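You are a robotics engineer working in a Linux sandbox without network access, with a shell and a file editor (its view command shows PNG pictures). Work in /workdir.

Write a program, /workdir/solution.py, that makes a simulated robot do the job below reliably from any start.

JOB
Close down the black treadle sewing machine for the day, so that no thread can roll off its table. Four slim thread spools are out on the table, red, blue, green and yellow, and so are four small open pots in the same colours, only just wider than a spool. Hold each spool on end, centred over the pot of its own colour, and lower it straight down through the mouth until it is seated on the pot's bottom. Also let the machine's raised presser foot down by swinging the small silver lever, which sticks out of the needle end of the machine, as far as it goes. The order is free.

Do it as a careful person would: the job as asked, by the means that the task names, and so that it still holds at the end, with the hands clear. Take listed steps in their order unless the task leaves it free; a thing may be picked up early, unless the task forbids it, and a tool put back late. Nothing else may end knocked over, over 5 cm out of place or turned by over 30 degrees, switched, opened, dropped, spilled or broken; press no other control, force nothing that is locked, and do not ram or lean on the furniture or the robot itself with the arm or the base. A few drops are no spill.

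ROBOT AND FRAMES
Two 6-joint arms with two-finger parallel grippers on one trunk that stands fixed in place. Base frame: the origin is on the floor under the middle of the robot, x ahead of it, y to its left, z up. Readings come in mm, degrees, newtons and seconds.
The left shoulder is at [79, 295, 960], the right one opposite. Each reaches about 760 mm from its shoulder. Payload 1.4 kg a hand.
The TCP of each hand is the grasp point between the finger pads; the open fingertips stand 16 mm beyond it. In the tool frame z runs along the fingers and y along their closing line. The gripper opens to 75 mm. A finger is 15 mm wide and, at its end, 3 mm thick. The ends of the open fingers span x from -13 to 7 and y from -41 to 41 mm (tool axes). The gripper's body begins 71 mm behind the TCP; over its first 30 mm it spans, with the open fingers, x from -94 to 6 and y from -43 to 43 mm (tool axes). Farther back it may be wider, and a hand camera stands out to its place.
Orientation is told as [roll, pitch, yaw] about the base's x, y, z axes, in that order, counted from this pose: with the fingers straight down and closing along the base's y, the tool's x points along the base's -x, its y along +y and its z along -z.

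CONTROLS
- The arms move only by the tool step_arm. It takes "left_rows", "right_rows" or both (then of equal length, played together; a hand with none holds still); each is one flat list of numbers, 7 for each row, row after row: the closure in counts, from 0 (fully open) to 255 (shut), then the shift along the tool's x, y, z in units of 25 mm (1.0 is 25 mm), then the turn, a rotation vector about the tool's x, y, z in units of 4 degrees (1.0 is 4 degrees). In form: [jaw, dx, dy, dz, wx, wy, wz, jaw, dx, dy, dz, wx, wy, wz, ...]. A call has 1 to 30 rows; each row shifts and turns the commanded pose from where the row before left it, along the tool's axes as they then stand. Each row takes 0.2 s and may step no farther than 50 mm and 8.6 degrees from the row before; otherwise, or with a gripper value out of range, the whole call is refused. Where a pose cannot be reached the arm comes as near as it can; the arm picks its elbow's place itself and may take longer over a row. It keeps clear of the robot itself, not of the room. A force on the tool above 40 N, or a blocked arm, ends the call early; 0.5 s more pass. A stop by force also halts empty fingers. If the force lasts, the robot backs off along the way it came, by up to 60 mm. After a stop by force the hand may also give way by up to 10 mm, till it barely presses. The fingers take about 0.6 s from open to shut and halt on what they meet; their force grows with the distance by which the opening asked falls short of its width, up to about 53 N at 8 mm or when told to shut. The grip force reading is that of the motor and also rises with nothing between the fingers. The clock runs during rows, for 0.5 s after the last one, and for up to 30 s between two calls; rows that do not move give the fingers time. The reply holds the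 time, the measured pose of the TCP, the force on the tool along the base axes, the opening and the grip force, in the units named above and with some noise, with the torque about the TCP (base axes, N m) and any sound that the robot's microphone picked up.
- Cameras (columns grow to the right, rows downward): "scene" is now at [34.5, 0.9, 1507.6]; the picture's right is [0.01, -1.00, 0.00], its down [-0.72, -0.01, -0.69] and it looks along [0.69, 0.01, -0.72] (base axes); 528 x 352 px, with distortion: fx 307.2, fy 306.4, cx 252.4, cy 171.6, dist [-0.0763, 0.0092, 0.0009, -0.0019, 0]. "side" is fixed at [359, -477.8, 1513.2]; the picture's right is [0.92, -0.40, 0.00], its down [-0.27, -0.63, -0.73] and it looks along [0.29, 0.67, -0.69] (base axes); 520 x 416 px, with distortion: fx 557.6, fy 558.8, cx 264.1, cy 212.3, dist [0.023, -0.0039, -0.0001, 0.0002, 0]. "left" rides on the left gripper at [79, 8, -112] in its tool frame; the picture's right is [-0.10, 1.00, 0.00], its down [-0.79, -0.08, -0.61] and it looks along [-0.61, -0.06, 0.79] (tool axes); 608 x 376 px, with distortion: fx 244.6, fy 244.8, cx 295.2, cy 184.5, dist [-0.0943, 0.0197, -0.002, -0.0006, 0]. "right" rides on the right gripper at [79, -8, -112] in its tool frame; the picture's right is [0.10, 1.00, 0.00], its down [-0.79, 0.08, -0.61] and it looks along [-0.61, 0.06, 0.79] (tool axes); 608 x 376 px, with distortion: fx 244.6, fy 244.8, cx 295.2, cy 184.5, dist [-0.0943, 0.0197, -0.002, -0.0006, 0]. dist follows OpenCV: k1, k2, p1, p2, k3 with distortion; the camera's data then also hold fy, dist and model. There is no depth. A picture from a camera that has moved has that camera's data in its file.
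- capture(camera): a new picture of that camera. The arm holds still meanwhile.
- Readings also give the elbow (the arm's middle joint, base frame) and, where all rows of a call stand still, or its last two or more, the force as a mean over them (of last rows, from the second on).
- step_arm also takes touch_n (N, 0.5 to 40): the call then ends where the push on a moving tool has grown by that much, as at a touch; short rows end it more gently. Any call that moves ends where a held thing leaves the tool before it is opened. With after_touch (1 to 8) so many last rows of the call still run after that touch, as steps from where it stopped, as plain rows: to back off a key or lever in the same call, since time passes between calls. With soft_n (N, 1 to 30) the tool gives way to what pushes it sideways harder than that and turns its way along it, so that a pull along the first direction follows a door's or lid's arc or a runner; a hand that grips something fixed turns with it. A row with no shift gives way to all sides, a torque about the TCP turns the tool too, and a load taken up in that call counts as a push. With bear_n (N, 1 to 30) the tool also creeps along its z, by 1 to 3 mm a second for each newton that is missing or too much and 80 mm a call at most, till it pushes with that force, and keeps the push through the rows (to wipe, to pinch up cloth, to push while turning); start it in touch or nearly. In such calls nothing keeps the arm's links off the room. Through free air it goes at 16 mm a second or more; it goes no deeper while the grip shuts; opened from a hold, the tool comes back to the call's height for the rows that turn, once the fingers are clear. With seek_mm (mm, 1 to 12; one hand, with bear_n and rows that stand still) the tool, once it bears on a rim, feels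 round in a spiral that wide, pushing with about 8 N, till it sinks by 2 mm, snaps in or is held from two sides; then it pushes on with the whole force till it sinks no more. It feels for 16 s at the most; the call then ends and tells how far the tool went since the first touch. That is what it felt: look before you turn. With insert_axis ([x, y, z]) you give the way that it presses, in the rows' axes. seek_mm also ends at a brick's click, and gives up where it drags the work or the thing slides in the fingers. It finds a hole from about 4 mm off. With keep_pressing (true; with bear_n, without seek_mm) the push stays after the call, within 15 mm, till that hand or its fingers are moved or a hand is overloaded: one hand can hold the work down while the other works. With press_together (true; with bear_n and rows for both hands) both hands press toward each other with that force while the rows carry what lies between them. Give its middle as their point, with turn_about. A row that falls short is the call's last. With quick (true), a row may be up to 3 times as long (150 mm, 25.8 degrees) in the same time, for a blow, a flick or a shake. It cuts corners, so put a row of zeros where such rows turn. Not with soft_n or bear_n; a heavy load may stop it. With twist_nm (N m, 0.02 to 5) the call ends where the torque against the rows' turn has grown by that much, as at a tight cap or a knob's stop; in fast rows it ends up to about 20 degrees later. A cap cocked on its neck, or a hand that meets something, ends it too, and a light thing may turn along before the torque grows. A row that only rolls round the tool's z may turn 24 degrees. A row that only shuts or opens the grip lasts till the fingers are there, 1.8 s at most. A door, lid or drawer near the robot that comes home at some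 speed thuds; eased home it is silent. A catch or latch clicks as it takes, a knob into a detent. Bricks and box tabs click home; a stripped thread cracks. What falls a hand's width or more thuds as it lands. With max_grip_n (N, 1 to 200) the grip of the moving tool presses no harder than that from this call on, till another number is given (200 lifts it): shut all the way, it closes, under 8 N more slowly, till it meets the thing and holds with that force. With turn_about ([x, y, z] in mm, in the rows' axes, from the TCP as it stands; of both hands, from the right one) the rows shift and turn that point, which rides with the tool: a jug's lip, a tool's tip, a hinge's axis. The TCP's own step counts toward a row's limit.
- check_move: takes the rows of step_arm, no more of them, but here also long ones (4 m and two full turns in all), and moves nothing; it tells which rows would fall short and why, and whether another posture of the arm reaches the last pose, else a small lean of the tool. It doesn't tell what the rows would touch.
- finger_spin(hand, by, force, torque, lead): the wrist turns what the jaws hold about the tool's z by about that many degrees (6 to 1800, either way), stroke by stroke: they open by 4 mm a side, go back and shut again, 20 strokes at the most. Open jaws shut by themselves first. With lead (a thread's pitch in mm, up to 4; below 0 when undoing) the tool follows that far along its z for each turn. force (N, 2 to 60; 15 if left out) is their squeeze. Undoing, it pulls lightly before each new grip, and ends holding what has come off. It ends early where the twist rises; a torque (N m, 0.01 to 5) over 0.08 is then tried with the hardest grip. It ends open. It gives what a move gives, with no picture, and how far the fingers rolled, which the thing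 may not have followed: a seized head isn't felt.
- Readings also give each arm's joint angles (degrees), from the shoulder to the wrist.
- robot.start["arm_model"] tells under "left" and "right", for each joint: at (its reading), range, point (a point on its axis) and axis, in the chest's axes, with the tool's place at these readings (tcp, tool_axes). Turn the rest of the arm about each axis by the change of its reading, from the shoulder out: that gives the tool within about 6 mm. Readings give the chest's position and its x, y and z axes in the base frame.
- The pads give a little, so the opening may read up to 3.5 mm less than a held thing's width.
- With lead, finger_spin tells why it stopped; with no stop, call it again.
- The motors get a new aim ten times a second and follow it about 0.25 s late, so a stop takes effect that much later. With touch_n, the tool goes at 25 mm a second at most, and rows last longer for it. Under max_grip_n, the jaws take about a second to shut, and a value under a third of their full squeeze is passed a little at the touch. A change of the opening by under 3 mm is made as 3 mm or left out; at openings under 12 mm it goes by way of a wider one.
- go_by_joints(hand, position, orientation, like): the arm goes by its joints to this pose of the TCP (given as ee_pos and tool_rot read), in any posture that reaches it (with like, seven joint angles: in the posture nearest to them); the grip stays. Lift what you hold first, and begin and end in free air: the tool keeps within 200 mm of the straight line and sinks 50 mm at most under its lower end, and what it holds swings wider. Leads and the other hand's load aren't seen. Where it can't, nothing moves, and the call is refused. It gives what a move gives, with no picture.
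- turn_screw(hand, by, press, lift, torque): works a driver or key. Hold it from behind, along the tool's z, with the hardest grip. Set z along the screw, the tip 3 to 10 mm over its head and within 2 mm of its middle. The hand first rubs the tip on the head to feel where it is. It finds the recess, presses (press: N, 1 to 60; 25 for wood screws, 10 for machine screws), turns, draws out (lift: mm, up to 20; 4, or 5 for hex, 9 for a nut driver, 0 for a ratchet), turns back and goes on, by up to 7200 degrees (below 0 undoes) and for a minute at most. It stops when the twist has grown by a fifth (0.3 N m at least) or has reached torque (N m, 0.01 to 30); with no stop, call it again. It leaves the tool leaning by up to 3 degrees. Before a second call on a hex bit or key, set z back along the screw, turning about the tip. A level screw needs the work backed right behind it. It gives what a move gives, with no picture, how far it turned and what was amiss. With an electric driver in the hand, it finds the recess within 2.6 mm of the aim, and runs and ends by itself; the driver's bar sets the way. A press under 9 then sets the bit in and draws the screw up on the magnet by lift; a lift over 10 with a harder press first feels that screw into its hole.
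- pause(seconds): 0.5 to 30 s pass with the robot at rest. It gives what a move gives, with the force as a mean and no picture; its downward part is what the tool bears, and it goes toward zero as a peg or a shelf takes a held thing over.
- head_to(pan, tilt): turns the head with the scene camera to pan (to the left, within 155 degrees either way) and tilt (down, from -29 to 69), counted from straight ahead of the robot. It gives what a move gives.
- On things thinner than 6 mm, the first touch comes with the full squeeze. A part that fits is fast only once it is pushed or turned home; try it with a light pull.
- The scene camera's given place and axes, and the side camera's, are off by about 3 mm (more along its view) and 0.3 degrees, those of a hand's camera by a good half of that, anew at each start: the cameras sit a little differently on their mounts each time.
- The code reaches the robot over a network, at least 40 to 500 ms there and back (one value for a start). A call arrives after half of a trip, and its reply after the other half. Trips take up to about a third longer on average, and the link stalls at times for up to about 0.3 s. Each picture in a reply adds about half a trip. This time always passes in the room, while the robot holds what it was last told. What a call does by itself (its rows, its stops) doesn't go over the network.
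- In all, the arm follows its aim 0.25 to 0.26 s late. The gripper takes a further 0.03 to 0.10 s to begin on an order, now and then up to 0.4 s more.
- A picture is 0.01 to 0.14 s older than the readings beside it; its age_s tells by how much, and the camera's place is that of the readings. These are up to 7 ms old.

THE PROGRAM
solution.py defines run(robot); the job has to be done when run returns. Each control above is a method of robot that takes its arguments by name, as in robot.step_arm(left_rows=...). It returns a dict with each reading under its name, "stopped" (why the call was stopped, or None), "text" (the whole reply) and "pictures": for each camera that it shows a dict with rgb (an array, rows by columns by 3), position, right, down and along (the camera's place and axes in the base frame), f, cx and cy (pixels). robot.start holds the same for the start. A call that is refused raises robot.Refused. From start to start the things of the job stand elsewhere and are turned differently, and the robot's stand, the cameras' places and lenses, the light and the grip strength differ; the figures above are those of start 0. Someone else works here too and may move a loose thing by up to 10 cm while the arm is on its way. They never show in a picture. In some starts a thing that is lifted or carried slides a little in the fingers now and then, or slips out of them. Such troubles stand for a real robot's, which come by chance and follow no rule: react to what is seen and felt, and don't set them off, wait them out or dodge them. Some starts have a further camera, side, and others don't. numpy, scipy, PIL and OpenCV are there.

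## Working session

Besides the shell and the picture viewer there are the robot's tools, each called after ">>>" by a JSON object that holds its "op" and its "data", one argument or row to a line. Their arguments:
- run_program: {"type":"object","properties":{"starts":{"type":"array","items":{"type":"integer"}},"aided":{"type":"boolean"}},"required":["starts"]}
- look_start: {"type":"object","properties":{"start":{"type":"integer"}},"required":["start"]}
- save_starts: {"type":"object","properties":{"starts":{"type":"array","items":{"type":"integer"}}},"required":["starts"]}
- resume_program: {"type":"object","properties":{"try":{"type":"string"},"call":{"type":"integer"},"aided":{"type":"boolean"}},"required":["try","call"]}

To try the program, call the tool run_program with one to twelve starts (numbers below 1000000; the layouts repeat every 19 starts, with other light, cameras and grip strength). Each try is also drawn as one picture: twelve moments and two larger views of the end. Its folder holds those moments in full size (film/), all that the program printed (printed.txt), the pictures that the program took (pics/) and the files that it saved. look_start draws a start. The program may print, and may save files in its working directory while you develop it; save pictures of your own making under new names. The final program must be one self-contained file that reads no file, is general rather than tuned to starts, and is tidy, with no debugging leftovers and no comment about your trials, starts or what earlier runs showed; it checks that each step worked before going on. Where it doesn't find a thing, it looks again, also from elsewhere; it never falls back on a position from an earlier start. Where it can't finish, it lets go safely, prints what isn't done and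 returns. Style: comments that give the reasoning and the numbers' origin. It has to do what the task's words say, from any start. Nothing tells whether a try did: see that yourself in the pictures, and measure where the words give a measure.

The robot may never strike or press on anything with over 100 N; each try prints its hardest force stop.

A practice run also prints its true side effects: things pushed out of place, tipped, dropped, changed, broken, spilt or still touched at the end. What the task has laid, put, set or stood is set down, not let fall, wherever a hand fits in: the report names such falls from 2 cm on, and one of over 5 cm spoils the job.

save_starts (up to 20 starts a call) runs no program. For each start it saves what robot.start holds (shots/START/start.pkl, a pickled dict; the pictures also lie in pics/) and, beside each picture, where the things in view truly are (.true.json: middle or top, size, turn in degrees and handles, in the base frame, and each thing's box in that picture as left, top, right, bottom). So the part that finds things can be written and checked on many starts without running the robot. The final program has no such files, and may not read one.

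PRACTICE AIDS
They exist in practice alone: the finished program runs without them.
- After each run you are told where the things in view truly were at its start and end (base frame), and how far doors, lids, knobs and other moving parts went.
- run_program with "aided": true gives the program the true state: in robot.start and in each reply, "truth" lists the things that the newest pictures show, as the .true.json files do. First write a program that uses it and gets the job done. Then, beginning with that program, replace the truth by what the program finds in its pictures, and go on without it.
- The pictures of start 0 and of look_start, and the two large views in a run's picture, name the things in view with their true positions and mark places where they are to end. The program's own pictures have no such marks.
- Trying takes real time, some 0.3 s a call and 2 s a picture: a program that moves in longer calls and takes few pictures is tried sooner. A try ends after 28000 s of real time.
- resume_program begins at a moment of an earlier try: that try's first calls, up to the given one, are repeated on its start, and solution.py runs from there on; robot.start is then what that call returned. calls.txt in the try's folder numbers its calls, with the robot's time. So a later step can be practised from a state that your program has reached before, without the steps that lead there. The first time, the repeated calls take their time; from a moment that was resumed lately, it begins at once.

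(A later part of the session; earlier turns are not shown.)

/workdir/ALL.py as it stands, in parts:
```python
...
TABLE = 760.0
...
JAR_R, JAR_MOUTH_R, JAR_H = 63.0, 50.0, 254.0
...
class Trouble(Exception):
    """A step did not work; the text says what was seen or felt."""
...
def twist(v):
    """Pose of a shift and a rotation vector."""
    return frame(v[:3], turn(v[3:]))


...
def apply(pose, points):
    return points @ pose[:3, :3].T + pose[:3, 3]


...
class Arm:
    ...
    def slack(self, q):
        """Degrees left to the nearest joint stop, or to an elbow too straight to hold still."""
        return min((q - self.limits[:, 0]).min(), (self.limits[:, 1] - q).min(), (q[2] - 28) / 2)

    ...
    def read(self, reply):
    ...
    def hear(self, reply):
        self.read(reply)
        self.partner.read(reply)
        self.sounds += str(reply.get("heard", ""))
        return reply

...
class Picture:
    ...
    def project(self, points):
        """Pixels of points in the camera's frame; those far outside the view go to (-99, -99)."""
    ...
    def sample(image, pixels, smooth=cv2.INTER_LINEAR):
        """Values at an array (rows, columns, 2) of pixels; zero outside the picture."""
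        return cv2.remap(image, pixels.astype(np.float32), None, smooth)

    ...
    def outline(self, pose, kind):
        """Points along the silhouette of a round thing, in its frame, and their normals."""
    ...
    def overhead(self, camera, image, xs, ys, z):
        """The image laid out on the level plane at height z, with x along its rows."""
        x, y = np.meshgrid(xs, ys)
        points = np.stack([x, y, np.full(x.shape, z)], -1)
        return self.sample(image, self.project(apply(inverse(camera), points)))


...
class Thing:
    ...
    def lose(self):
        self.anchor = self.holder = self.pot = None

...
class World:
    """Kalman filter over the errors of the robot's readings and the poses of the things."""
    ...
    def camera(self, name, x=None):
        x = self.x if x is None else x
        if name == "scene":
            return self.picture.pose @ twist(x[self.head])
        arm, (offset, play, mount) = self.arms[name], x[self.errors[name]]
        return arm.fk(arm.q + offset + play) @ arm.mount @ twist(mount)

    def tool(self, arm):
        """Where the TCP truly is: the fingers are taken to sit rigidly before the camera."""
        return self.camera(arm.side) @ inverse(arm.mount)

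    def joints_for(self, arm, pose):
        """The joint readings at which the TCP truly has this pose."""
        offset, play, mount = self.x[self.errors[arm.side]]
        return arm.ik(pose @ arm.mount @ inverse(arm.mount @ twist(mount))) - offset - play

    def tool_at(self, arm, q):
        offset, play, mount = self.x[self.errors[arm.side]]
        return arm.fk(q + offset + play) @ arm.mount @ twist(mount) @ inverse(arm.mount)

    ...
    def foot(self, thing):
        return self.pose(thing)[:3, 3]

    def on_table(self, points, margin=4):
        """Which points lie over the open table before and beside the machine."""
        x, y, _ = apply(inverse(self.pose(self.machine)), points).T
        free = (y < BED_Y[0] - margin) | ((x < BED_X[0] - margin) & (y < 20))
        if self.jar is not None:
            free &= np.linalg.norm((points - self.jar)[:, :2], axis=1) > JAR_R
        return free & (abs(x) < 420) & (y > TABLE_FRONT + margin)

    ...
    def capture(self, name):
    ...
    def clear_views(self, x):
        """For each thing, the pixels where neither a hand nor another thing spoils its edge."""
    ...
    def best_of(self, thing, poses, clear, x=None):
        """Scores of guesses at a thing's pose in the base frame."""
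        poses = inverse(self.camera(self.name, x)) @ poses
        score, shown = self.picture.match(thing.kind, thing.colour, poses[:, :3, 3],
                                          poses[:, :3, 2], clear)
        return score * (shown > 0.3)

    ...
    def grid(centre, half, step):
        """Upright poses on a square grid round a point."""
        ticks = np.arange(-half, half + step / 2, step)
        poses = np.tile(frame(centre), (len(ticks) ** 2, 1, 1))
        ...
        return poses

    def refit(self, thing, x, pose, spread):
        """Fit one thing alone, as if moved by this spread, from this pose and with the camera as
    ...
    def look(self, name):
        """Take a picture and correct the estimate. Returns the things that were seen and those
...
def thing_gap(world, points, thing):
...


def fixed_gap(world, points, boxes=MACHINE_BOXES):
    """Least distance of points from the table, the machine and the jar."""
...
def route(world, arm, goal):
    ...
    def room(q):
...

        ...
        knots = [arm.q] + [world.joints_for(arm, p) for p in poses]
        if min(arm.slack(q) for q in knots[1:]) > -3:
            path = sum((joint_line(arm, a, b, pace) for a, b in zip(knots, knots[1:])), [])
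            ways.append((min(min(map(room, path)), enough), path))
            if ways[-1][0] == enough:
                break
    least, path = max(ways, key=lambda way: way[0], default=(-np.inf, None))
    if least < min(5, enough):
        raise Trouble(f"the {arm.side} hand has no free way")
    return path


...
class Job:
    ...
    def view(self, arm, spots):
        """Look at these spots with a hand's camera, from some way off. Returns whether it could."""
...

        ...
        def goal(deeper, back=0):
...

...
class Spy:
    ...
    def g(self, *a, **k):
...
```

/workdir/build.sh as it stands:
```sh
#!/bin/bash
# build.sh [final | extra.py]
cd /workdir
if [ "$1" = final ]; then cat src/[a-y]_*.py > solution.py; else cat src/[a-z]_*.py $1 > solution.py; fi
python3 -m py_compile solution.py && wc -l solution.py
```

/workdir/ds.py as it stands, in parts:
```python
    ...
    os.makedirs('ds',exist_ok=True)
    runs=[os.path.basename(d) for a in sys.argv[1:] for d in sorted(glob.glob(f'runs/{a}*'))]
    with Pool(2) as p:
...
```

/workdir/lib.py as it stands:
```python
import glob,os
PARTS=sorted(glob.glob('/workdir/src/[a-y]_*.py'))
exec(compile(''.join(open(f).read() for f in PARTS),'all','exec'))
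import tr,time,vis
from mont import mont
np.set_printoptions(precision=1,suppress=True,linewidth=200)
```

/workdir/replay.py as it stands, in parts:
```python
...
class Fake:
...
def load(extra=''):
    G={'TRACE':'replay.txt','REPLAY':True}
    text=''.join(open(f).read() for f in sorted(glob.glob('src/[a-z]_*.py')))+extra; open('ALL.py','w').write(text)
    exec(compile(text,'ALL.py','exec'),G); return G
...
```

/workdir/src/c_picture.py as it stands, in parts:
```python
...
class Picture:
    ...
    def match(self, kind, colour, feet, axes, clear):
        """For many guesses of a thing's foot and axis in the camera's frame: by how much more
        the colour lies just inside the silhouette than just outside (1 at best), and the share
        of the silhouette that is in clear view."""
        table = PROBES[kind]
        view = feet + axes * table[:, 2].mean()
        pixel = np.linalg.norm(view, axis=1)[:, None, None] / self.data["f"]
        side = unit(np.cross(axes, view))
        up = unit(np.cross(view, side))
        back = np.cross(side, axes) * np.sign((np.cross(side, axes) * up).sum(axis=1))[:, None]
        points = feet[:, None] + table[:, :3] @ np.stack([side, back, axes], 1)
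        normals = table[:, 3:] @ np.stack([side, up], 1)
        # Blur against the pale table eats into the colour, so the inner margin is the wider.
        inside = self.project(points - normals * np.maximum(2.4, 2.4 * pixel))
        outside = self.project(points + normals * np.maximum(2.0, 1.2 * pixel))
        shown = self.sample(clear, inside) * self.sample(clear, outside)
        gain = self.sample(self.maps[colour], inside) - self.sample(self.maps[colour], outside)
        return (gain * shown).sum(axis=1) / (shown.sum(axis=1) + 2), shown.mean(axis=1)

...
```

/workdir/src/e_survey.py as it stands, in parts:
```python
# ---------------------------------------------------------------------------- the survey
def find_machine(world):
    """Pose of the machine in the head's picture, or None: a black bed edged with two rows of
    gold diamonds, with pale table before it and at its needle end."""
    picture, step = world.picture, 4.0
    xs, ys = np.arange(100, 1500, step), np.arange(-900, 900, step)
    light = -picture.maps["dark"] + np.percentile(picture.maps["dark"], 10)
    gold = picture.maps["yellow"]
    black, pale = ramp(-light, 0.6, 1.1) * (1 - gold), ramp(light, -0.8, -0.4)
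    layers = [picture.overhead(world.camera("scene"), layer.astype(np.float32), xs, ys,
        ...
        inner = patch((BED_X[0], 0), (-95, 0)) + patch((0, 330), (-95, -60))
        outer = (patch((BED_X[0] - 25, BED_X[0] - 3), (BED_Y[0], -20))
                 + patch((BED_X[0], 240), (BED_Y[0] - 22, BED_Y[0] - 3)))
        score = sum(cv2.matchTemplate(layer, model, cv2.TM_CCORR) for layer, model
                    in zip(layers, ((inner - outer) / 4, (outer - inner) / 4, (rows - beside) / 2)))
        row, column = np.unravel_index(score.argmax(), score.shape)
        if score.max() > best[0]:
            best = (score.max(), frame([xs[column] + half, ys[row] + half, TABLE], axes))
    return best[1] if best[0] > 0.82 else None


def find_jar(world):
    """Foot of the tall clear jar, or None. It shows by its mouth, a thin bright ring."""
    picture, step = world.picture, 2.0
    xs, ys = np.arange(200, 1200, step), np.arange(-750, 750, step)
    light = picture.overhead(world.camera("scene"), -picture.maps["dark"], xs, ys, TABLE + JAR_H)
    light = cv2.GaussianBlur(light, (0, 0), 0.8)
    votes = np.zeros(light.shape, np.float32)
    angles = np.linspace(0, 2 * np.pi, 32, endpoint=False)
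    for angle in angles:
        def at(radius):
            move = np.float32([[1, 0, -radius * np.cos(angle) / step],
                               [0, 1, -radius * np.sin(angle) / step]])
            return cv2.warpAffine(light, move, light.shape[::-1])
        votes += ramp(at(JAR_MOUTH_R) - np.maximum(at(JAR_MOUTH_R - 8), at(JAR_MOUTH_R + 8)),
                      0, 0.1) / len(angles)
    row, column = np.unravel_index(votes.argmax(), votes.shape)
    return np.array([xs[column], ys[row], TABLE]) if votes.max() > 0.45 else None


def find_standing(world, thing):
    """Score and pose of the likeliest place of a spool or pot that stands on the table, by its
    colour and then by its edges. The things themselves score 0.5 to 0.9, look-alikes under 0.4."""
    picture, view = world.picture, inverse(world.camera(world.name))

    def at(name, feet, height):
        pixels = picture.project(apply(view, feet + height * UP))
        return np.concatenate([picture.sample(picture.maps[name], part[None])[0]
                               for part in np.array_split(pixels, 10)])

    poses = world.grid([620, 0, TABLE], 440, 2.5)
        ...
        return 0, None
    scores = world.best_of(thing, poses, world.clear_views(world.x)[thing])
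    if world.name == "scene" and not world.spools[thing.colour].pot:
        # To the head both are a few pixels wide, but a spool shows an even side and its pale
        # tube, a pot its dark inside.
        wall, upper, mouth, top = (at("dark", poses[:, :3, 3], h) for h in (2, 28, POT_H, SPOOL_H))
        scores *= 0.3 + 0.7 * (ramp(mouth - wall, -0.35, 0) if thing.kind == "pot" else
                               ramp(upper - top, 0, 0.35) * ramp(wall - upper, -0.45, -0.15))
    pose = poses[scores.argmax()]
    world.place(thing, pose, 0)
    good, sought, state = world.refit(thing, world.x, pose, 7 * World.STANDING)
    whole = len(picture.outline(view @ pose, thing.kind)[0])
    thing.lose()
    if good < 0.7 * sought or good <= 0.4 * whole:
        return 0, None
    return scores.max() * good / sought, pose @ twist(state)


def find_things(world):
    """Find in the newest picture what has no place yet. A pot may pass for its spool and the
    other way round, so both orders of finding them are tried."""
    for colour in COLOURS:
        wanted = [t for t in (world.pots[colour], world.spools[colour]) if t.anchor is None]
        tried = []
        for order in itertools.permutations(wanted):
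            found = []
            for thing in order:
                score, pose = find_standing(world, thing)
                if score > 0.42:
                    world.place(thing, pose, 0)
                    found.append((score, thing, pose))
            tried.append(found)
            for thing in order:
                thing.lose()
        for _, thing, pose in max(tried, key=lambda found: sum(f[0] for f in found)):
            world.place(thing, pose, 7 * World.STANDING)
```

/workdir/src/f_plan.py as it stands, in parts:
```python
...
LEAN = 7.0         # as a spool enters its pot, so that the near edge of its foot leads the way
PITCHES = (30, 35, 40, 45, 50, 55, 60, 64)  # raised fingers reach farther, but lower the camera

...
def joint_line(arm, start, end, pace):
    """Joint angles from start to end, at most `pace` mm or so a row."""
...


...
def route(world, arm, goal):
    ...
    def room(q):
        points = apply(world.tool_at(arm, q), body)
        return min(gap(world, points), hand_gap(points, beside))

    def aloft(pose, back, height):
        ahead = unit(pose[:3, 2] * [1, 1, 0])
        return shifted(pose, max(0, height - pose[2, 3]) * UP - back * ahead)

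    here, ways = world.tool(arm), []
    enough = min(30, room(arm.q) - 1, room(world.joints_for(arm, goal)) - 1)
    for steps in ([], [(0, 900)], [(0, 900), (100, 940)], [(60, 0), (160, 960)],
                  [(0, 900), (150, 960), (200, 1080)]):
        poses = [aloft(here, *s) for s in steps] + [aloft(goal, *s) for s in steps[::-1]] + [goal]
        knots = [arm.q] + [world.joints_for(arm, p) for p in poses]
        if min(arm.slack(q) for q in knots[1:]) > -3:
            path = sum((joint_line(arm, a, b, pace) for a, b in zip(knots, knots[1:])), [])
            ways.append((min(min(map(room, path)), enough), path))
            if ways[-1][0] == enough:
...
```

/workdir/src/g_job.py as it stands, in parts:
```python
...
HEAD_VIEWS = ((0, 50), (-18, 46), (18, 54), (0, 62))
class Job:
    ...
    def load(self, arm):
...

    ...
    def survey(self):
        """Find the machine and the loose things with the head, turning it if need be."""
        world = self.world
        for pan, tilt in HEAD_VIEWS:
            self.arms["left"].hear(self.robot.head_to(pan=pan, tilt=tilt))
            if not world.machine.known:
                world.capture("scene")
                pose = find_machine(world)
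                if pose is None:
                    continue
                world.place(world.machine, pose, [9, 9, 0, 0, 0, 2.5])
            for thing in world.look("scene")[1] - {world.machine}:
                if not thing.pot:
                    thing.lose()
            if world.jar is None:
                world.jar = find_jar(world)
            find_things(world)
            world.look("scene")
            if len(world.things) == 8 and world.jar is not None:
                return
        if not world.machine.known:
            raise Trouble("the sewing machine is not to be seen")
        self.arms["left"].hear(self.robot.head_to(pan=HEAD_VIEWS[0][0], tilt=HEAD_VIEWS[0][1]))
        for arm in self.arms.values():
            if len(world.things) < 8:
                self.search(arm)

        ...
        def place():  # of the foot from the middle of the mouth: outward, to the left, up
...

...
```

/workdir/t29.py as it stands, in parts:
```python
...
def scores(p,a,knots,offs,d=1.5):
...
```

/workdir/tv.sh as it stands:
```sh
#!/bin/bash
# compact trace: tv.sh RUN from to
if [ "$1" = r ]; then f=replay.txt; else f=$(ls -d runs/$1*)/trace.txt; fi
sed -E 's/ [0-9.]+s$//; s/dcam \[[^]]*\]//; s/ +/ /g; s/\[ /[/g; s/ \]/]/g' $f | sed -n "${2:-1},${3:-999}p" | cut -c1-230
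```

View /workdir/v/z.png

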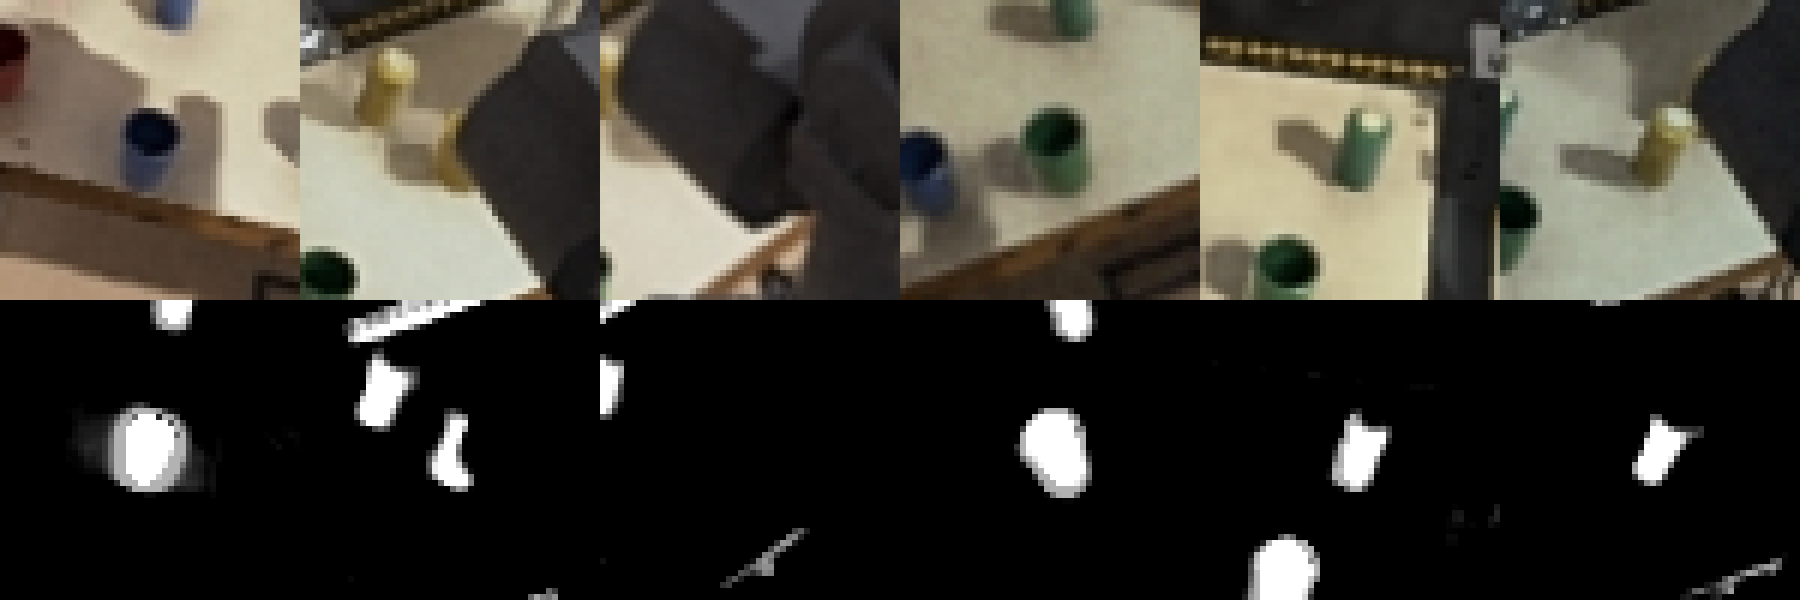

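```bash
cd /workdir && python3 - <<'E'
s=open('src/e_survey.py').read()
a=s.index("    pose = poses[scores.argmax()]\n"); b=s.index("def find_things")
s=s[:a]+'''    found = [(0, None)]
    for _ in range(3):
        score, pose = scores.max(), poses[scores.argmax()]
        scores[np.linalg.norm(poses[:, :3, 3] - pose[:3, 3], axis=1) < 30] = 0
        world.place(thing, pose, 0)
        good, sought, state = world.refit(thing, world.x, pose, 7 * World.STANDING)
        thing.lose()
        if good > max(0.7 * sought, 0.4 * len(picture.outline(view @ pose, thing.kind)[0])):
            found.append((score * good / sought, pose @ twist(state)))
    return max(found, key=lambda place: place[0])


'''+s[b:]
s=s.replace("if score > 0.42:","if score > 0.45:").replace("look-alikes under 0.4.","look-alikes less.")
open('src/e_survey.py','w').write(s)
s=open('src/g_job.py').read()
s=s.replace('''        world = self.world
        for pan, tilt in HEAD_VIEWS:
''','''        world = self.world
        for colour, spool in world.spools.items():
            if spool.known and not spool.pot:  # a mistaken place must not outlast its trouble
                spool.lose()
                world.pots[colour].lose()
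        for pan, tilt in HEAD_VIEWS:
''')
open('src/g_job.py','w').write(s)
E
cat > t40.py <<'E'
# first survey picture of every logged run: machine score, jar vote, things found
import sys,glob,os,pickle,numpy as np,replay
from multiprocessing import Pool
def one(run):
    G=replay.load(); src=open('src/e_survey.py').read().replace("    return best[1] if","    SC.append(round(float(best[0]),2))\n    return best[1] if").replace("    return np.array([xs[column], ys[row], TABLE]) if","    v2=votes.copy(); v2[max(row-30,0):row+30,max(column-30,0):column+30]=0; SC.extend([round(float(votes.max()),2),round(float(v2.max()),2)])\n    return np.array([xs[column], ys[row], TABLE]) if").replace("            world.place(thing, pose, 7 * World.STANDING)","            world.place(thing, pose, 7 * World.STANDING); SC.append(int(100*_))")
    G['SC']=[]; exec(src,G); G['TRACE']='/tmp/x.txt'
    fake=replay.Fake(run); job=G['Job'](G['Spy'](fake)); G['JOB']=job; w=job.world; log=fake.log
    try:
        while log[fake.k+1][0]!='capture': n,kw,_=log[fake.k+1]; job.arms['left'].hear(getattr(job.robot,n)(**kw))
        w.capture('scene'); w.place(w.machine,G['find_machine'](w),[9,9,0,0,0,2.5]); w.look('scene'); w.jar=G['find_jar'](w); G['find_things'](w)
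    except BaseException as e: return run,repr(e)
    return run,len(w.things),G['SC'],G['apply'](G['inverse'](w.pose(w.machine)),w.jar)[:2].round()
runs=[os.path.basename(d) for a in sys.argv[1:] for d in sorted(glob.glob(f'runs/{a}*'))]
with Pool(2) as p:
    for r in p.map(one,runs): print(*r)
E
OMP_NUM_THREADS=1 python3 t40.py 014 015 016 019; ./tv.sh 019_start1001 1 500 | grep -B22 -A12 TROUBLE | cut -c1-150
```

```text
014_start1 8 [1.29, 0.59, 0.4, 89, 79, 77, 80, 83, 81, 86, 82] [ 318. -221.]
014_start10 8 [1.25, 0.48, 0.43, 89, 85, 81, 86, 88, 85, 76, 85] [ 322. -221.]
014_start12 8 [1.23, 0.6, 0.43, 89, 82, 86, 58, 86, 85, 81, 84] [ 313. -224.]
014_start15 8 [1.42, 0.85, 0.41, 89, 86, 83, 76, 80, 75, 89, 83] [ 310. -221.]
014_start4 8 [1.32, 0.9, 0.43, 84, 85, 82, 80, 85, 74, 90, 77] [ 309. -222.]
014_start7 8 [1.39, 0.83, 0.46, 86, 85, 81, 77, 83, 80, 85, 85] [ 311. -222.]
015_start19 8 [1.36, 0.85, 0.43, 83, 81, 81, 82, 82, 83, 86, 81] [ 311. -223.]
015_start21 8 [1.38, 0.87, 0.43, 89, 86, 82, 78, 83, 78, 62, 81] [ 314. -222.]
015_start23 8 [1.35, 0.84, 0.41, 89, 85, 83, 72, 82, 82, 89, 70] [ 313. -221.]
015_start25 7 [1.3, 0.94, 0.46, 89, 84, 79, 80, 82, 80, 86] [ 312. -224.]
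015_start29 8 [1.25, 0.61, 0.43, 89, 84, 80, 83, 76, 85, 77, 81] [ 318. -222.]
015_start31 8 [1.23, 0.52, 0.48, 89, 89, 85, 50, 85, 82, 82, 79] [ 320. -222.]
015_start34 8 [1.34, 0.68, 0.43, 87, 84, 79, 80, 80, 79, 83, 85] [ 314. -224.]
015_start36 8 [1.45, 0.94, 0.46, 89, 89, 78, 81, 80, 78, 75, 70] [ 310. -221.]
016_start40 8 [1.37, 0.93, 0.46, 86, 86, 79, 81, 82, 78, 69, 86] [ 313. -220.]
016_start41 8 [1.34, 0.76, 0.46, 89, 89, 80, 82, 81, 86, 87, 83] [ 316. -223.]
016_start42 8 [1.48, 0.7, 0.41, 86, 81, 79, 77, 76, 74, 87, 83] [ 317. -220.]
016_start43 8 [1.28, 0.92, 0.47, 84, 87, 62, 83, 83, 87, 89, 83] [ 312. -224.]
016_start44 8 [1.36, 0.92, 0.5, 89, 87, 84, 80, 84, 83, 85, 79] [ 307. -221.]
016_start45 8 [1.33, 0.86, 0.44, 89, 87, 78, 83, 80, 66, 79, 70] [ 316. -220.]
016_start46 8 [1.41, 0.81, 0.44, 86, 79, 79, 76, 77, 67, 81, 83] [ 315. -221.]
016_start47 Refused('-1 is not a number from 0 to 255')
016_start48 8 [1.28, 0.58, 0.44, 89, 84, 78, 82, 82, 86, 73, 87] [ 316. -222.]
016_start49 8 [1.51, 0.9, 0.49, 88, 85, 76, 76, 80, 82, 83, 85] [ 311. -223.]
016_start50 8 [1.16, 0.46, 0.43, 89, 86, 83, 58, 87, 84, 83, 88] [ 321. -219.]
016_start51 8 [1.41, 0.74, 0.48, 89, 87, 79, 78, 83, 82, 80, 72] [ 314. -222.]
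019_start100003 8 [1.27, 0.77, 0.38, 89, 85, 86, 78, 87, 79, 88, 73] [ 314. -223.]
019_start1001 8 [1.22, 0.61, 0.39, 89, 77, 82, 77, 79, 77, 84, 81] [ 314. -224.]
019_start2017 8 [1.27, 0.63, 0.44, 88, 79, 76, 75, 84, 81, 88, 79] [ 315. -220.]
019_start30303 8 [1.3, 0.92, 0.46, 87, 82, 80, 85, 87, 83, 86, 81] [ 311. -223.]
019_start4452 8 [1.34, 0.75, 0.39, 89, 79, 79, 75, 79, 76, 84, 78] [ 315. -221.]
019_start57791 8 [1.34, 0.59, 0.45, 89, 88, 53, 83, 87, 86, 86, 86] [ 317. -224.]
019_start60008 8 [1.33, 0.81, 0.41, 89, 80, 78, 76, 82, 82, 88, 76] [ 313. -222.]
019_start7129 8 [1.47, 0.51, 0.42, 86, 89, 80, 74, 76, 70, 75, 75] [ 322. -222.]
019_start812345 8 [1.41, 0.83, 0.43, 81, 86, 81, 75, 80, 78, 70, 84] [ 313. -222.]
019_start9090 8 [1.41, 0.85, 0.43, 81, 88, 80, 84, 79, 75, 73, 80] [ 313. -223.]
180 step R 11 t335 [713.5, -140.4, 839.9] F [-2.7, -0.2, -0.4] w 23.6 19.7 
181 step R 13 t338 [704.7, -142.5, 834.7] F [-1.2, -0.8, -1.1] w 23.6 20.1 
182 step R 7 t341 [702.6, -144.4, 832.0] F [-9.5, -1.3, 0.7] w 23.6 19.0 
183 LOOK right ys49/64 yp80/97 M28/28 | rel [0.2 -0.4 -9.8] tilt [-10.1 0.2] inhand [-1.2 -0.3 1.1]
184 LOOK left rs18/19 bs15/15 gs11/11 ys11/11 rp89/94 bp32/33 gp37/37 yp28/32 M80/80 | rel [1.5 -0.3 -10.2] tilt [-9.9 0.1] inhand [-1.3 -0.3 1.1]
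185 step R 25 t348 [708.9, -142.5, 826.3] F [6.8, 1.3, -0.9] w 23.6 18.8 
186 LOOK right ys42/53 yp81/94 M33/35 | rel [0.1 -0.2 -20.4] tilt [-0.5 -0.2] inhand [-1.1 -0.2 1.1]
187 LOOK left rs18/19 bs15/15 gs11/11 ys?6/6 rp93/94 bp28/41 gp27/27 yp25/28 M78/80 | rel [0.8 -0.2 -20.5] tilt [-0.7 -0.3] inhand [-0.9 -0.3 0.8]
188 step R 12 t353 [712.0, -143.5, 815.5] F [-8.7, -0.5, 0.3] w 23.6 18.4 
189 LOOK right ys28/36 yp82/97 M25/28 | rel [2. -0.3 -29.9] tilt [-1.7 0.] inhand [-0.9 -0.2 1.]
190 LOOK left rs18/19 bs15/15 gs11/11 rp93/94 bp29/41 gp28/28 yp19/19 M78/80 | rel [1.9 -0.4 -29.9] tilt [-1.7 0.] inhand [-0.8 -0.2 1.]
191 step R 10 t357 [717.8, -140.1, 813.0] F [8.2, 1.8, -0.6] w 23.6 19.7 
192 LOOK right ys25/35 yp74/97 M26/27 | rel [5.6 0.1 -34.4] tilt [-2.5 -0.2] inhand [-0.7 -0.2 1.]
193 LOOK left rs18/19 bs15/15 gs11/11 rp91/94 bp29/41 gp28/28 yp24/24 M79/80 | rel [5.1 0. -34.3] tilt [-2.5 -0.2] inhand [-0.7 -0.2 1.]
 est rs[480. 60.6 763.4] bs[490.4 -8.9 763.4] gs[578.6 -69.1 763.] ys[726.1 -126.7 763.7] rp[480.3 60.8 760.] bp[490.2 -8.9 760.] gp[578.3 -69. 760.] 
194 step R 3 t360 [713.7, -141.2, 809.9] F [-2.91, -0.54, 0.15] w 43.5 0.0 
195 step R 12 t364 [713.1, -139.6, 840.0] F [7.8, 2.1, -0.5] w 43.5 0.0 
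== confirm_seated yellow spool ['right', 'left']
196 LOOK right ys28/30 yp74/95 M21/35 MOVED ['yp'] 
197 LOOK left rs18/19 bs15/15 gs11/11 ys?7/7 rp93/94 bp28/41 gp28/28 yp25/25 M78/80 MOVED ['yp'] 
== lower_foot
198 go_b R 0 t369 [712.0, -141.2, 834.6] F [6.7, 1.0, -0.8] w 43.5 0.1 
TROUBLE in lower_foot the right hand has no free way
== clear_hands
199 step L 3 t370 [479.4, 126.8, 905.9] F [0.17, -0.13, -0.11] w 44.2 0.1 
200 step R 3 t372 [712.0, -141.3, 834.7] F [6.59, 1.59, -1.54] w 43.5 0.2 
201 step R 11 t375 [714.7, -142.1, 879.7] F [-4.4, -0.9, 2.4] w 43.5 0.1 
202 go_b R 0 t376 [707.2, -142.8, 864.1] F [-2.6, -0.3, 0.8] w 43.5 0.0 
203 step R 30 t383 [536.1, -287.0, 1055.0] F [6.0, 0.2, 2.7] w 43.5 0.1 
204 step R 28 t389 [293.5, -328.4, 1001.8] F [0.2, 1.3, 1.0] w 43.5 0.0 
205 go_b L 0 t390 [479.4, 126.8, 906.0] F [0.7, 0.0, -0.4] w 44.2 0.0 
206 step L 30 t397 [254.3, 473.3, 1052.1] F [1.8, 0.2, -0.7] w 44.2 0.0 
207 step L 5 t399 [245.7, 473.0, 1053.7] F [-0.6, 0.0, 1.6] w 44.2 0.1 
== survey
208 head R 0 {'pan': 0, 'tilt': 50} t400 [293.1, -328.5, 1001.0] F [0.5, 0.2, 1.1] w 43.5 0.0 
```

```bash
cd /workdir && cat > t41.py <<'E'
import sys,glob,numpy as np,replay
G={'TRACE':'replay.txt','REPLAY':True}
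text=''.join(open(f).read() for f in sorted(glob.glob('src_bak4/[a-z]_*.py')))
text=text.replace('''        raise Trouble(f"the {arm.side} hand has no free way")''','''        print('enough',enough,'here',world.tool(arm)[:3,3],[(round(a,1),np.round([room(q) for q in p[:14]],1),np.round([world.tool_at(arm,q)[:3,3] for q in p[:14:3]])) for a,p in ways],sep='\\n'); pts=apply(world.tool(arm),body); print(fixed_gap(world,pts),[(t.name,round(thing_gap(world,pts,t))) for t in world.things],arm.q,arm.slack(arm.q)); raise SystemExit''')
exec(compile(text,'ALL.py','exec'),G); G['run'](replay.Fake('019_start1001'))
E
OMP_NUM_THREADS=1 python3 t41.py; python3 - <<'E'
import pickle,cv2,numpy as np,glob
from PIL import Image
T=[]
for r in ('016_start50','014_start10','019_start7129','019_start2017'):
    L=pickle.load(open(f'/workdir/runs/{r}/log.pkl','rb')); p=[x for x in L if x[0]=='capture'][0][2]['pictures']['scene']; T.append(cv2.resize(cv2.imdecode(p['rgb'],1)[20:250,180:480],None,fx=1.6,fy=1.6,interpolation=cv2.INTER_CUBIC))
Image.fromarray(np.hstack(T)).save('/workdir/v/z.png')
E
```

```text
enough
6.083100954296545
here
[ 715.4 -129.   836.8]
[(np.float64(3.2), array([ 6.9,  6.7,  7.1,  9. , 11.5,  9.8,  8.1,  6.4,  4.9,  3.7,  3.2,  3.5,  8.5, 14.4]), array([[ 715., -129.,  837.],
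       [ 715., -133.,  844.],
       [ 713., -141.,  859.],
       [ 708., -154.,  880.],
       [ 698., -171.,  907.]]))]
15.665936352278322 [('red spool', 224), ('blue spool', 156), ('green spool', 76), ('yellow spool', 7), ('red pot', 222), ('blue pot', 155), ('green pot', 78), ('yellow pot', 23)] [13.3 78.4 20.5 35.4 87.8 -2.8] -3.73686439201321
```

View /workdir/v/z.png

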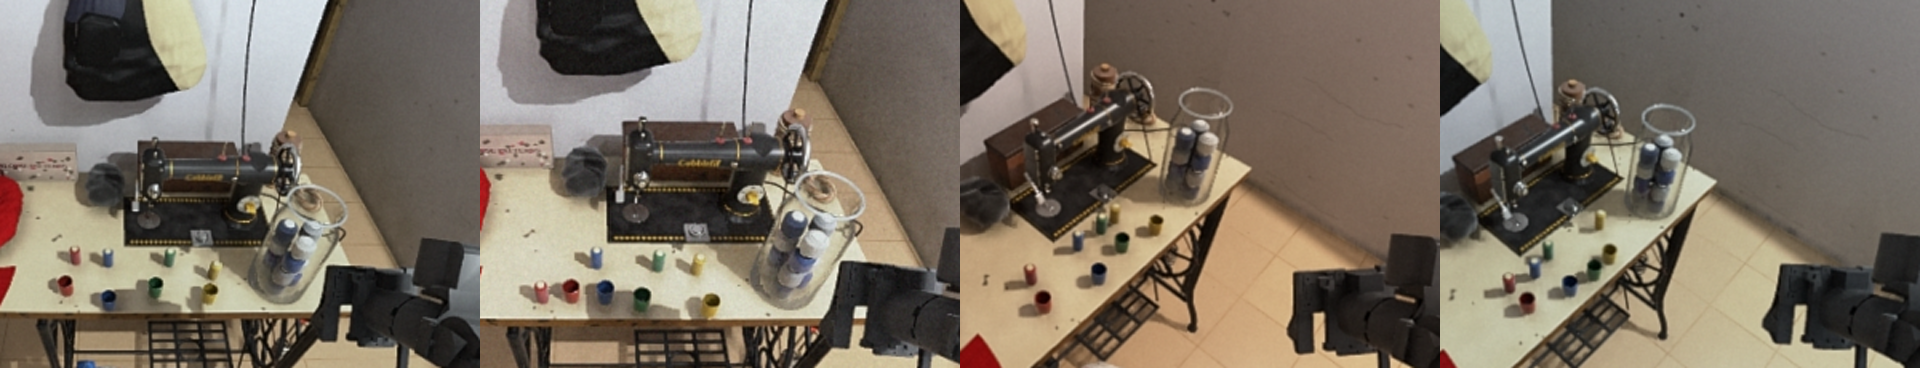

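```bash
cd /workdir && python3 - <<'E'
s=open('src/e_survey.py').read()
s=s.replace('''    """Foot of the tall clear jar, or None. It shows by its mouth, a thin bright ring."""''','''    """Foot of the tall clear jar, or None. It shows by its mouth, a thin white ring that is
    plainest in the blue channel, since the table and the floor are yellowish."""''')
s=s.replace('''picture.overhead(world.camera("scene"), -picture.maps["dark"], xs, ys, TABLE + JAR_H)''','''picture.overhead(world.camera("scene"), picture.logs[..., 2].copy(), xs, ys,
                             TABLE + JAR_H)''')
s=s.replace('''    row, column = np.unravel_index(votes.argmax(), votes.shape)
    return np.array([xs[column], ys[row], TABLE]) if votes.max() > 0.45 else None''','''    feet = np.stack([*np.meshgrid(xs, ys), np.full(votes.shape, TABLE)], -1).reshape(-1, 3)
    votes = votes.ravel() * world.on_table(feet, JAR_MOUTH_R)
    return feet[votes.argmax()] if votes.max() > 0.5 else None''')
open('src/e_survey.py','w').write(s)
s=open('src/f_plan.py').read()
a=s.index("    here, ways = world.tool(arm), []\n")
s=s[:a]+'''    def margin(q):  # near either end, the hand need have no more room than it has there
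        tcp = world.tool_at(arm, q)[:3, 3]
        return room(q) - min(30, *(there + 0.2 * np.linalg.norm(tcp - end) for end, there in ends))

    here, ways = world.tool(arm), []
    ends = [(here[:3, 3], room(arm.q)), (goal[:3, 3], room(world.joints_for(arm, goal)))]
    for up, down in sorted(itertools.product(DETOURS, repeat=2), key=lambda w: len(w[0] + w[1])):
        poses = [aloft(here, *s) for s in up] + [aloft(goal, *s) for s in down[::-1]] + [goal]
        knots = [arm.q] + [world.joints_for(arm, p) for p in poses]
        if min(arm.slack(q) for q in knots[1:]) > -3:
            path = sum((joint_line(arm, a, b, pace) for a, b in zip(knots, knots[1:])), [])
            ways.append((min(map(margin, path)), path))
            if ways[-1][0] > -2:
                return path
    _, path = max(ways, key=lambda way: way[0], default=(None, None))
    if path is None or min(map(room, path)) < min(5, *(there - 1 for _, there in ends)):
        raise Trouble(f"the {arm.side} hand has no free way")
    return path
'''
s=s.replace('''PITCHES = (30''','''# Ways out of a place, and backwards into it, as steps (so far back, at least so high).
DETOURS = ([], [(0, 900)], [(50, 900)], [(0, 900), (100, 940)], [(60, 0), (160, 960)],
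           [(0, 900), (150, 960), (200, 1080)])
PITCHES = (30''')
open('src/f_plan.py','w').write(s)
s=open('t40.py').read()
s=s.replace('''"    return np.array([xs[column], ys[row], TABLE]) if","    v2=votes.copy(); v2[max(row-30,0):row+30,max(column-30,0):column+30]=0; SC.extend([round(float(votes.max()),2),round(float(v2.max()),2)])\\n    return np.array([xs[column], ys[row], TABLE]) if"''','''"    return feet[votes.argmax()] if","    v2=votes*(np.linalg.norm(feet-feet[votes.argmax()],axis=1)>60); SC.extend([round(float(votes.max()),2),round(float(v2.max()),2)])\\n    return feet[votes.argmax()] if"''')
s=s.replace("print(*r)","print(r[0][9:],r[1],*([r[2][1:3],min(r[2][3:]),r[3]] if len(r)>2 else []),end=' | ')")
open('t40.py','w').write(s)
E
OMP_NUM_THREADS=1 python3 t40.py 014 015 016 019; sed -n 1,200p mock.py
```

```text
1 8 [0.65, 0.4] 77 [ 318. -221.] | 10 8 [0.59, 0.37] 76 [ 320. -221.] | 12 8 [0.68, 0.42] 58 [ 313. -224.] | 15 8 [0.87, 0.37] 75 [ 310. -221.] | 4 8 [0.92, 0.4] 74 [ 309. -222.] | 7 8 [0.87, 0.46] 77 [ 311. -222.] | 19 8 [0.86, 0.39] 81 [ 311. -223.] | 21 8 [0.89, 0.42] 62 [ 314. -222.] | 23 8 [0.87, 0.41] 70 [ 313. -221.] | 25 7 [0.94, 0.39] 79 [ 312. -224.] | 29 8 [0.67, 0.43] 76 [ 318. -222.] | 31 8 [0.65, 0.48] 50 [ 318. -222.] | 34 8 [0.73, 0.42] 79 [ 314. -224.] | 36 8 [0.95, 0.43] 70 [ 310. -221.] | 40 8 [0.94, 0.38] 69 [ 313. -220.] | 41 8 [0.81, 0.43] 80 [ 316. -223.] | 42 8 [0.75, 0.4] 74 [ 316. -222.] | 43 8 [0.92, 0.42] 62 [ 312. -224.] | 44 8 [0.93, 0.39] 79 [ 307. -221.] | 45 8 [0.87, 0.39] 66 [ 316. -220.] | 46 8 [0.85, 0.38] 67 [ 315. -221.] | 47 Refused('-1 is not a number from 0 to 255') | 48 8 [0.7, 0.43] 73 [ 314. -222.] | 49 8 [0.92, 0.43] 76 [ 311. -223.] | 50 8 [0.57, 0.37] 58 [ 321. -219.] | 51 8 [0.77, 0.48] 72 [ 314. -222.]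 | 100003 8 [0.81, 0.37] 73 [ 314. -223.] | 1001 8 [0.65, 0.38] 77 [ 315. -223.] | 2017 8 [0.69, 0.44] 75 [ 315. -220.] | 30303 8 [0.93, 0.39] 80 [ 311. -223.] | 4452 8 [0.78, 0.42] 75 [ 315. -221.] | 57791 8 [0.7, 0.42] 53 [ 317. -222.] | 60008 8 [0.84, 0.36] 76 [ 313. -222.] | 7129 8 [0.55, 0.42] 70 [ 322. -222.] | 812345 8 [0.85, 0.43] 70 [ 313. -222.] | 9090 8 [0.88, 0.41] 73 [ 313. -223.] | # crude mock: perfect arms, perfect sight; only to catch Python errors and route failures
from t5 import *
import lib
class Rb:
    class Refused(Exception): pass
    def head_to(s,**k): return {}
def make(i):
    rb=Rb(); rb.start=tr.start(i); job=Job(rb); w0=setup(i); w=job.world
    job.sim=0
    def send(self,aims,**o):
        job.sim+=0.2*len(aims)+0.6
        self.command=aims[-1]; self.q=aims[-1]-self.lead.mean(0)
        if o.get('max_grip_n'): self.opening=15.5 if w.tool(self)[2,3]>828 else 23.
        elif self.jaw<255: self.opening=75*(1-self.jaw/255)
        if self.opening==15.5:
            self.sounds='click'
            if job.lever<1: self.q=self.stop
            self.stop=self.q
    def go(self,pose): self.q=self.ik(pose); self.command=self.q+self.lead.mean(0); job.sim+=1
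    Arm.send,Arm.go,Arm.hear=send,go,lambda s,r:r
    def look(self,name): job.sim+=0.4; self.name=name; return set(self.things)|{self.machine},set()
    World.look=look; World.capture=lambda s,n:None
    lib.find_machine=lambda w:w0.pose(w0.machine); lib.find_jar=lambda w:w0.jar
    def ft(w):
        for c in COLOURS:
            for a,b in((w.spools[c],w0.spools[c]),(w.pots[c],w0.pots[c])):
                if a.anchor is None: w.place(a,w0.pose(b),w.STANDING)
    lib.find_things=ft
    return job
if __name__=='__main__':
  for i in map(int,sys.argv[1:]):
    job=make(i); t0=time.time(); job.run(); print(i,'sim',round(job.sim),job.tries,job.lever,'%.0fs'%(time.time()-t0))
  job=make(i); job.clear_hands(); job.survey(); w=job.world
  c,arm,p,y,_=plan(w,['blue'],list(job.arms.values())); job.eyes=[arm.side]; job.take(arm,w.spools[c],y,p); f=w.foot(w.spools[c]); job.clear_hands(); print('set down',f,w.foot(w.spools[c]))
  w.spools[c].lose(); [job.search(a) for a in job.arms.values()]; print('search ok')
```

```bash
cd /workdir && cat > t42.py <<'E'
import sys,numpy as np,replay,cv2
from PIL import Image
tiles=[]
for run,th in (('015_start25',None),('015_start31','bs'),('019_start57791','bp'),('016_start50','bs'),('015_start21','yp')):
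    G=replay.load(); G['TRACE']='/tmp/x.txt'; apply=G['apply']
    fake=replay.Fake(run); job=G['Job'](G['Spy'](fake)); G['JOB']=job; w=job.world; log=fake.log
    while log[fake.k+1][0]!='capture': n,kw,_=log[fake.k+1]; job.arms['left'].hear(getattr(job.robot,n)(**kw))
    w.capture('scene'); w.place(w.machine,G['find_machine'](w),[9,9,0,0,0,2.5]); w.look('scene'); w.jar=G['find_jar'](w); G['find_things'](w)
    al=(*w.spools.values(),*w.pots.values())
    if th: t=[t for t in al if G['short'](t)==th][0]; p=w.foot(t)
    else:
        t=[t for t in al if not t.known][0]; p=[q['centre'] for q in job.robot.truth if q['name'] in('thread spool','bead pot') and min(np.linalg.norm((q['centre']-w.foot(o))[:2]) for o in w.things)>20][0]; p=[*p[:2],760]
    t.lose(); g=w.grid(p,15,2.5); sc=w.best_of(t,g,w.clear_views(w.x)[t]); b=g[sc.argmax()]
    w.place(t,b,0); r=w.refit(t,w.x,b,7*w.STANDING); view=G['inverse'](w.camera('scene'))
    print(run,t.name,'match %.2f'%sc.max(),b[:3,3],'ontable',w.on_table(b[None,:3,3]),r[:2],len(w.picture.outline(view@b,t.kind)[0]),'dark',[round(float(w.picture.sample(w.picture.maps['dark'],w.picture.project(apply(view,b[:3,3]+h*G['UP']))[None,None])[0,0]),2) for h in (2,28,38,56)],'jar',w.jar)
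    c=w.picture.project(apply(view,b[:3,3]+20*G['UP'])).astype(int); im=np.asarray(w.picture.data['rgb'])[c[1]-25:c[1]+25,c[0]-25:c[0]+25]; m=(255*w.picture.maps[t.colour][c[1]-25:c[1]+25,c[0]-25:c[0]+25]).astype(np.uint8)
    tiles.append(cv2.resize(np.vstack([im,np.dstack([m]*3)]),None,fx=6,fy=6,interpolation=cv2.INTER_NEAREST))
Image.fromarray(np.hstack(tiles)).save('v/z.png')
E
OMP_NUM_THREADS=1 python3 t42.py
```

```text
015_start25 yellow spool match 0.86 [709. -18. 760.] ontable [ True] (14, 20) 26 dark [0.86, 0.79, 0.61, 0.15] jar [ 766. -160.  760.]
015_start31 blue spool match 0.86 [583.7  16.2 760. ] ontable [ True] (23, 23) 29 dark [0.89, 0.76, 0.62, -0.05] jar [ 536. -372.  760.]
019_start57791 blue pot match 0.66 [472.   19.4 760. ] ontable [ True] (29, 34) 34 dark [1.05, 2.35, 1.9, 1.43] jar [ 532. -364.  760.]
016_start50 blue spool match 0.84 [584.4  17.7 760. ] ontable [ True] (16, 16) 23 dark [0.78, 0.76, 0.65, 0.02] jar [ 534. -372.  760.]
015_start21 yellow pot match 0.66 [735.5 -81.8 760. ] ontable [ True] (19, 20) 25 dark [0.76, 1.87, 1.57, 0.68] jar [ 786. -160.  760.]
```

View /workdir/v/z.png

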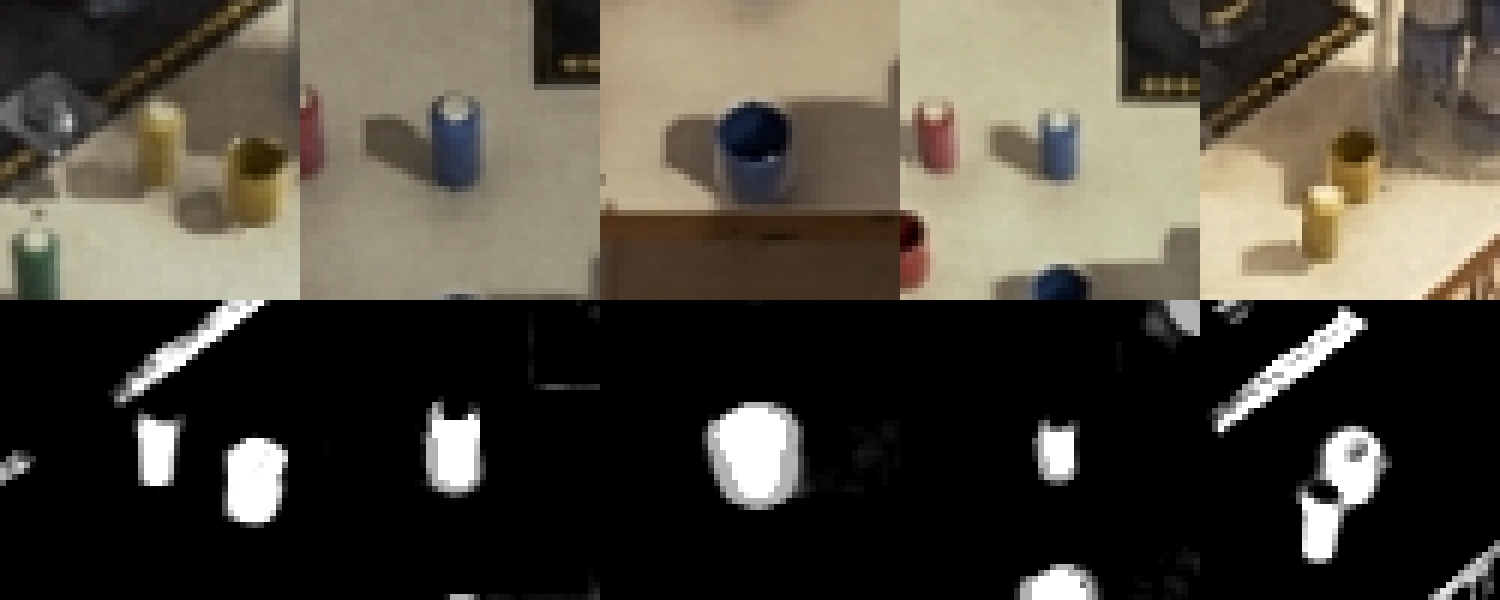

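```bash
cd /workdir && sed -i 's/np.maximum(2.0, 1.2 \* pixel)/np.maximum(2.0, 1.7 * pixel)/' src/c_picture.py && sed -i 's/if good > max(0.7 \* sought/if good > max(0.65 * sought/' src/e_survey.py && OMP_NUM_THREADS=1 python3 t40.py 014 015 016 019 | sed -E 's/\[[^]]*\]//g; s/ +/ /g'; OMP_NUM_THREADS=1 python3 bench.py find starts | cut -c1-600
```

```text
1 8 79 | 10 8 77 | 12 8 64 | 15 8 76 | 4 8 79 | 7 8 79 | 19 8 81 | 21 8 70 | 23 8 70 | 25 8 60 | 29 8 76 | 31 8 58 | 34 8 79 | 36 8 76 | 40 8 76 | 41 8 83 | 42 8 75 | 43 8 65 | 44 8 80 | 45 8 66 | 46 8 68 | 47 Refused('-1 is not a number from 0 to 255') | 48 8 72 | 49 8 80 | 50 8 64 | 51 8 73 | 100003 8 74 | 1001 8 77 | 2017 8 79 | 30303 8 82 | 4452 8 76 | 57791 8 62 | 60008 8 78 | 7129 8 71 | 812345 8 75 | 9090 8 76 | scene rs 0/0/0 rp 0/0/0 bs 35/0/0 bp 22/0/0 gs 0/0/0 gp 0/0/0 ys 20/0/0 yp 20/0/0 (ok/missed/wrong) ok scores [75. 76. 77. 81.] wrong []
left rs 24/0/0 rp 18/4/0 bs 42/2/0 bp 37/4/0 gs 27/0/0 gp 37/3/1 ys 37/1/0 yp 47/0/0 (ok/missed/wrong) ok scores [45.  50.4 59.  73. ] wrong [0.66]
right rs 8/0/0 rp 6/0/0 bs 22/0/0 bp 14/2/1 gs 26/0/0 gp 20/1/0 ys 39/3/0 yp 32/3/0 (ok/missed/wrong) ok scores [47.  51.3 61.2 76. ] wrong [0.76]
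rs 0.98/0.92 rp 0.99/0.96 bs 0.98/0.91 bp 0.98/0.94 gs 0.98/0.88 gp 0.98/0.89 ys 0.97/0.89 yp 0.85/0.74
rs [80.  81.2 86. ] rp [84. 86. 90.] bs [63.  78.6 83. ] bp [64.  75.2 82. ] gs [64.  74.5 83. ] gp [48.  72.4 83.5] ys [73.  78.5 83. ] yp [54.  56.  72.5]
Counter({'share': 416, 'ok': 364, 'hidden': 86, 'MISSED': 6, 'nomachine': 2, 'WRONG': 2})
[('shots/12', 'nomachine'), ('shots/18', 'thread spool', 'MISSED', [647.0, -29.0, 788.0]), ('shots/2', 'ys', 'WRONG', 0.81), ('shots/2', 'thread spool', 'MISSED', [665.0, -61.0, 788.0]), ('shots/209', 'bead pot', 'MISSED', [569.0, 5.0, 779.0]), ('shots/215', 'yp', 'WRONG', 0.45), ('shots/224', 'thread spool', 'MISSED', [556.0, 45.0, 788.0]), ('shots/233', 'thread spool', 'MISSED', [667.0, -33.0, 788.0]), ('shots/234', 'bead pot', 'MISSED', [699.0, -75.0, 779.0]), ('shots/235', 'nomachine')]
```

```bash
cd /workdir && ./build.sh && OMP_NUM_THREADS=1 timeout 560 python3 mock.py 0 2 6 10 12 13 15 17 2>&1 | tail -20
```

```text
1773 solution.py
0 sim 370 {'red': 1, 'blue': 1, 'green': 1, 'yellow': 1} -12.0 10s
2 sim 372 {'red': 1, 'blue': 1, 'green': 1, 'yellow': 1} -12.0 10s
6 sim 358 {'red': 1, 'blue': 1, 'green': 1, 'yellow': 1} -12.0 9s
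10 sim 380 {'red': 1, 'blue': 1, 'green': 1, 'yellow': 1} -15.0 11s
12 sim 382 {'red': 1, 'blue': 1, 'green': 1, 'yellow': 1} -15.0 10s
13 sim 353 {'red': 1, 'blue': 1, 'green': 1, 'yellow': 1} -12.5 9s
15 sim 367 {'red': 1, 'blue': 1, 'green': 1, 'yellow': 1} -14.5 9s
17 sim 363 {'red': 1, 'blue': 1, 'green': 1, 'yellow': 1} -12.0 9s
set down [535. 134. 822.] [535. 134. 760.]
search ok
```

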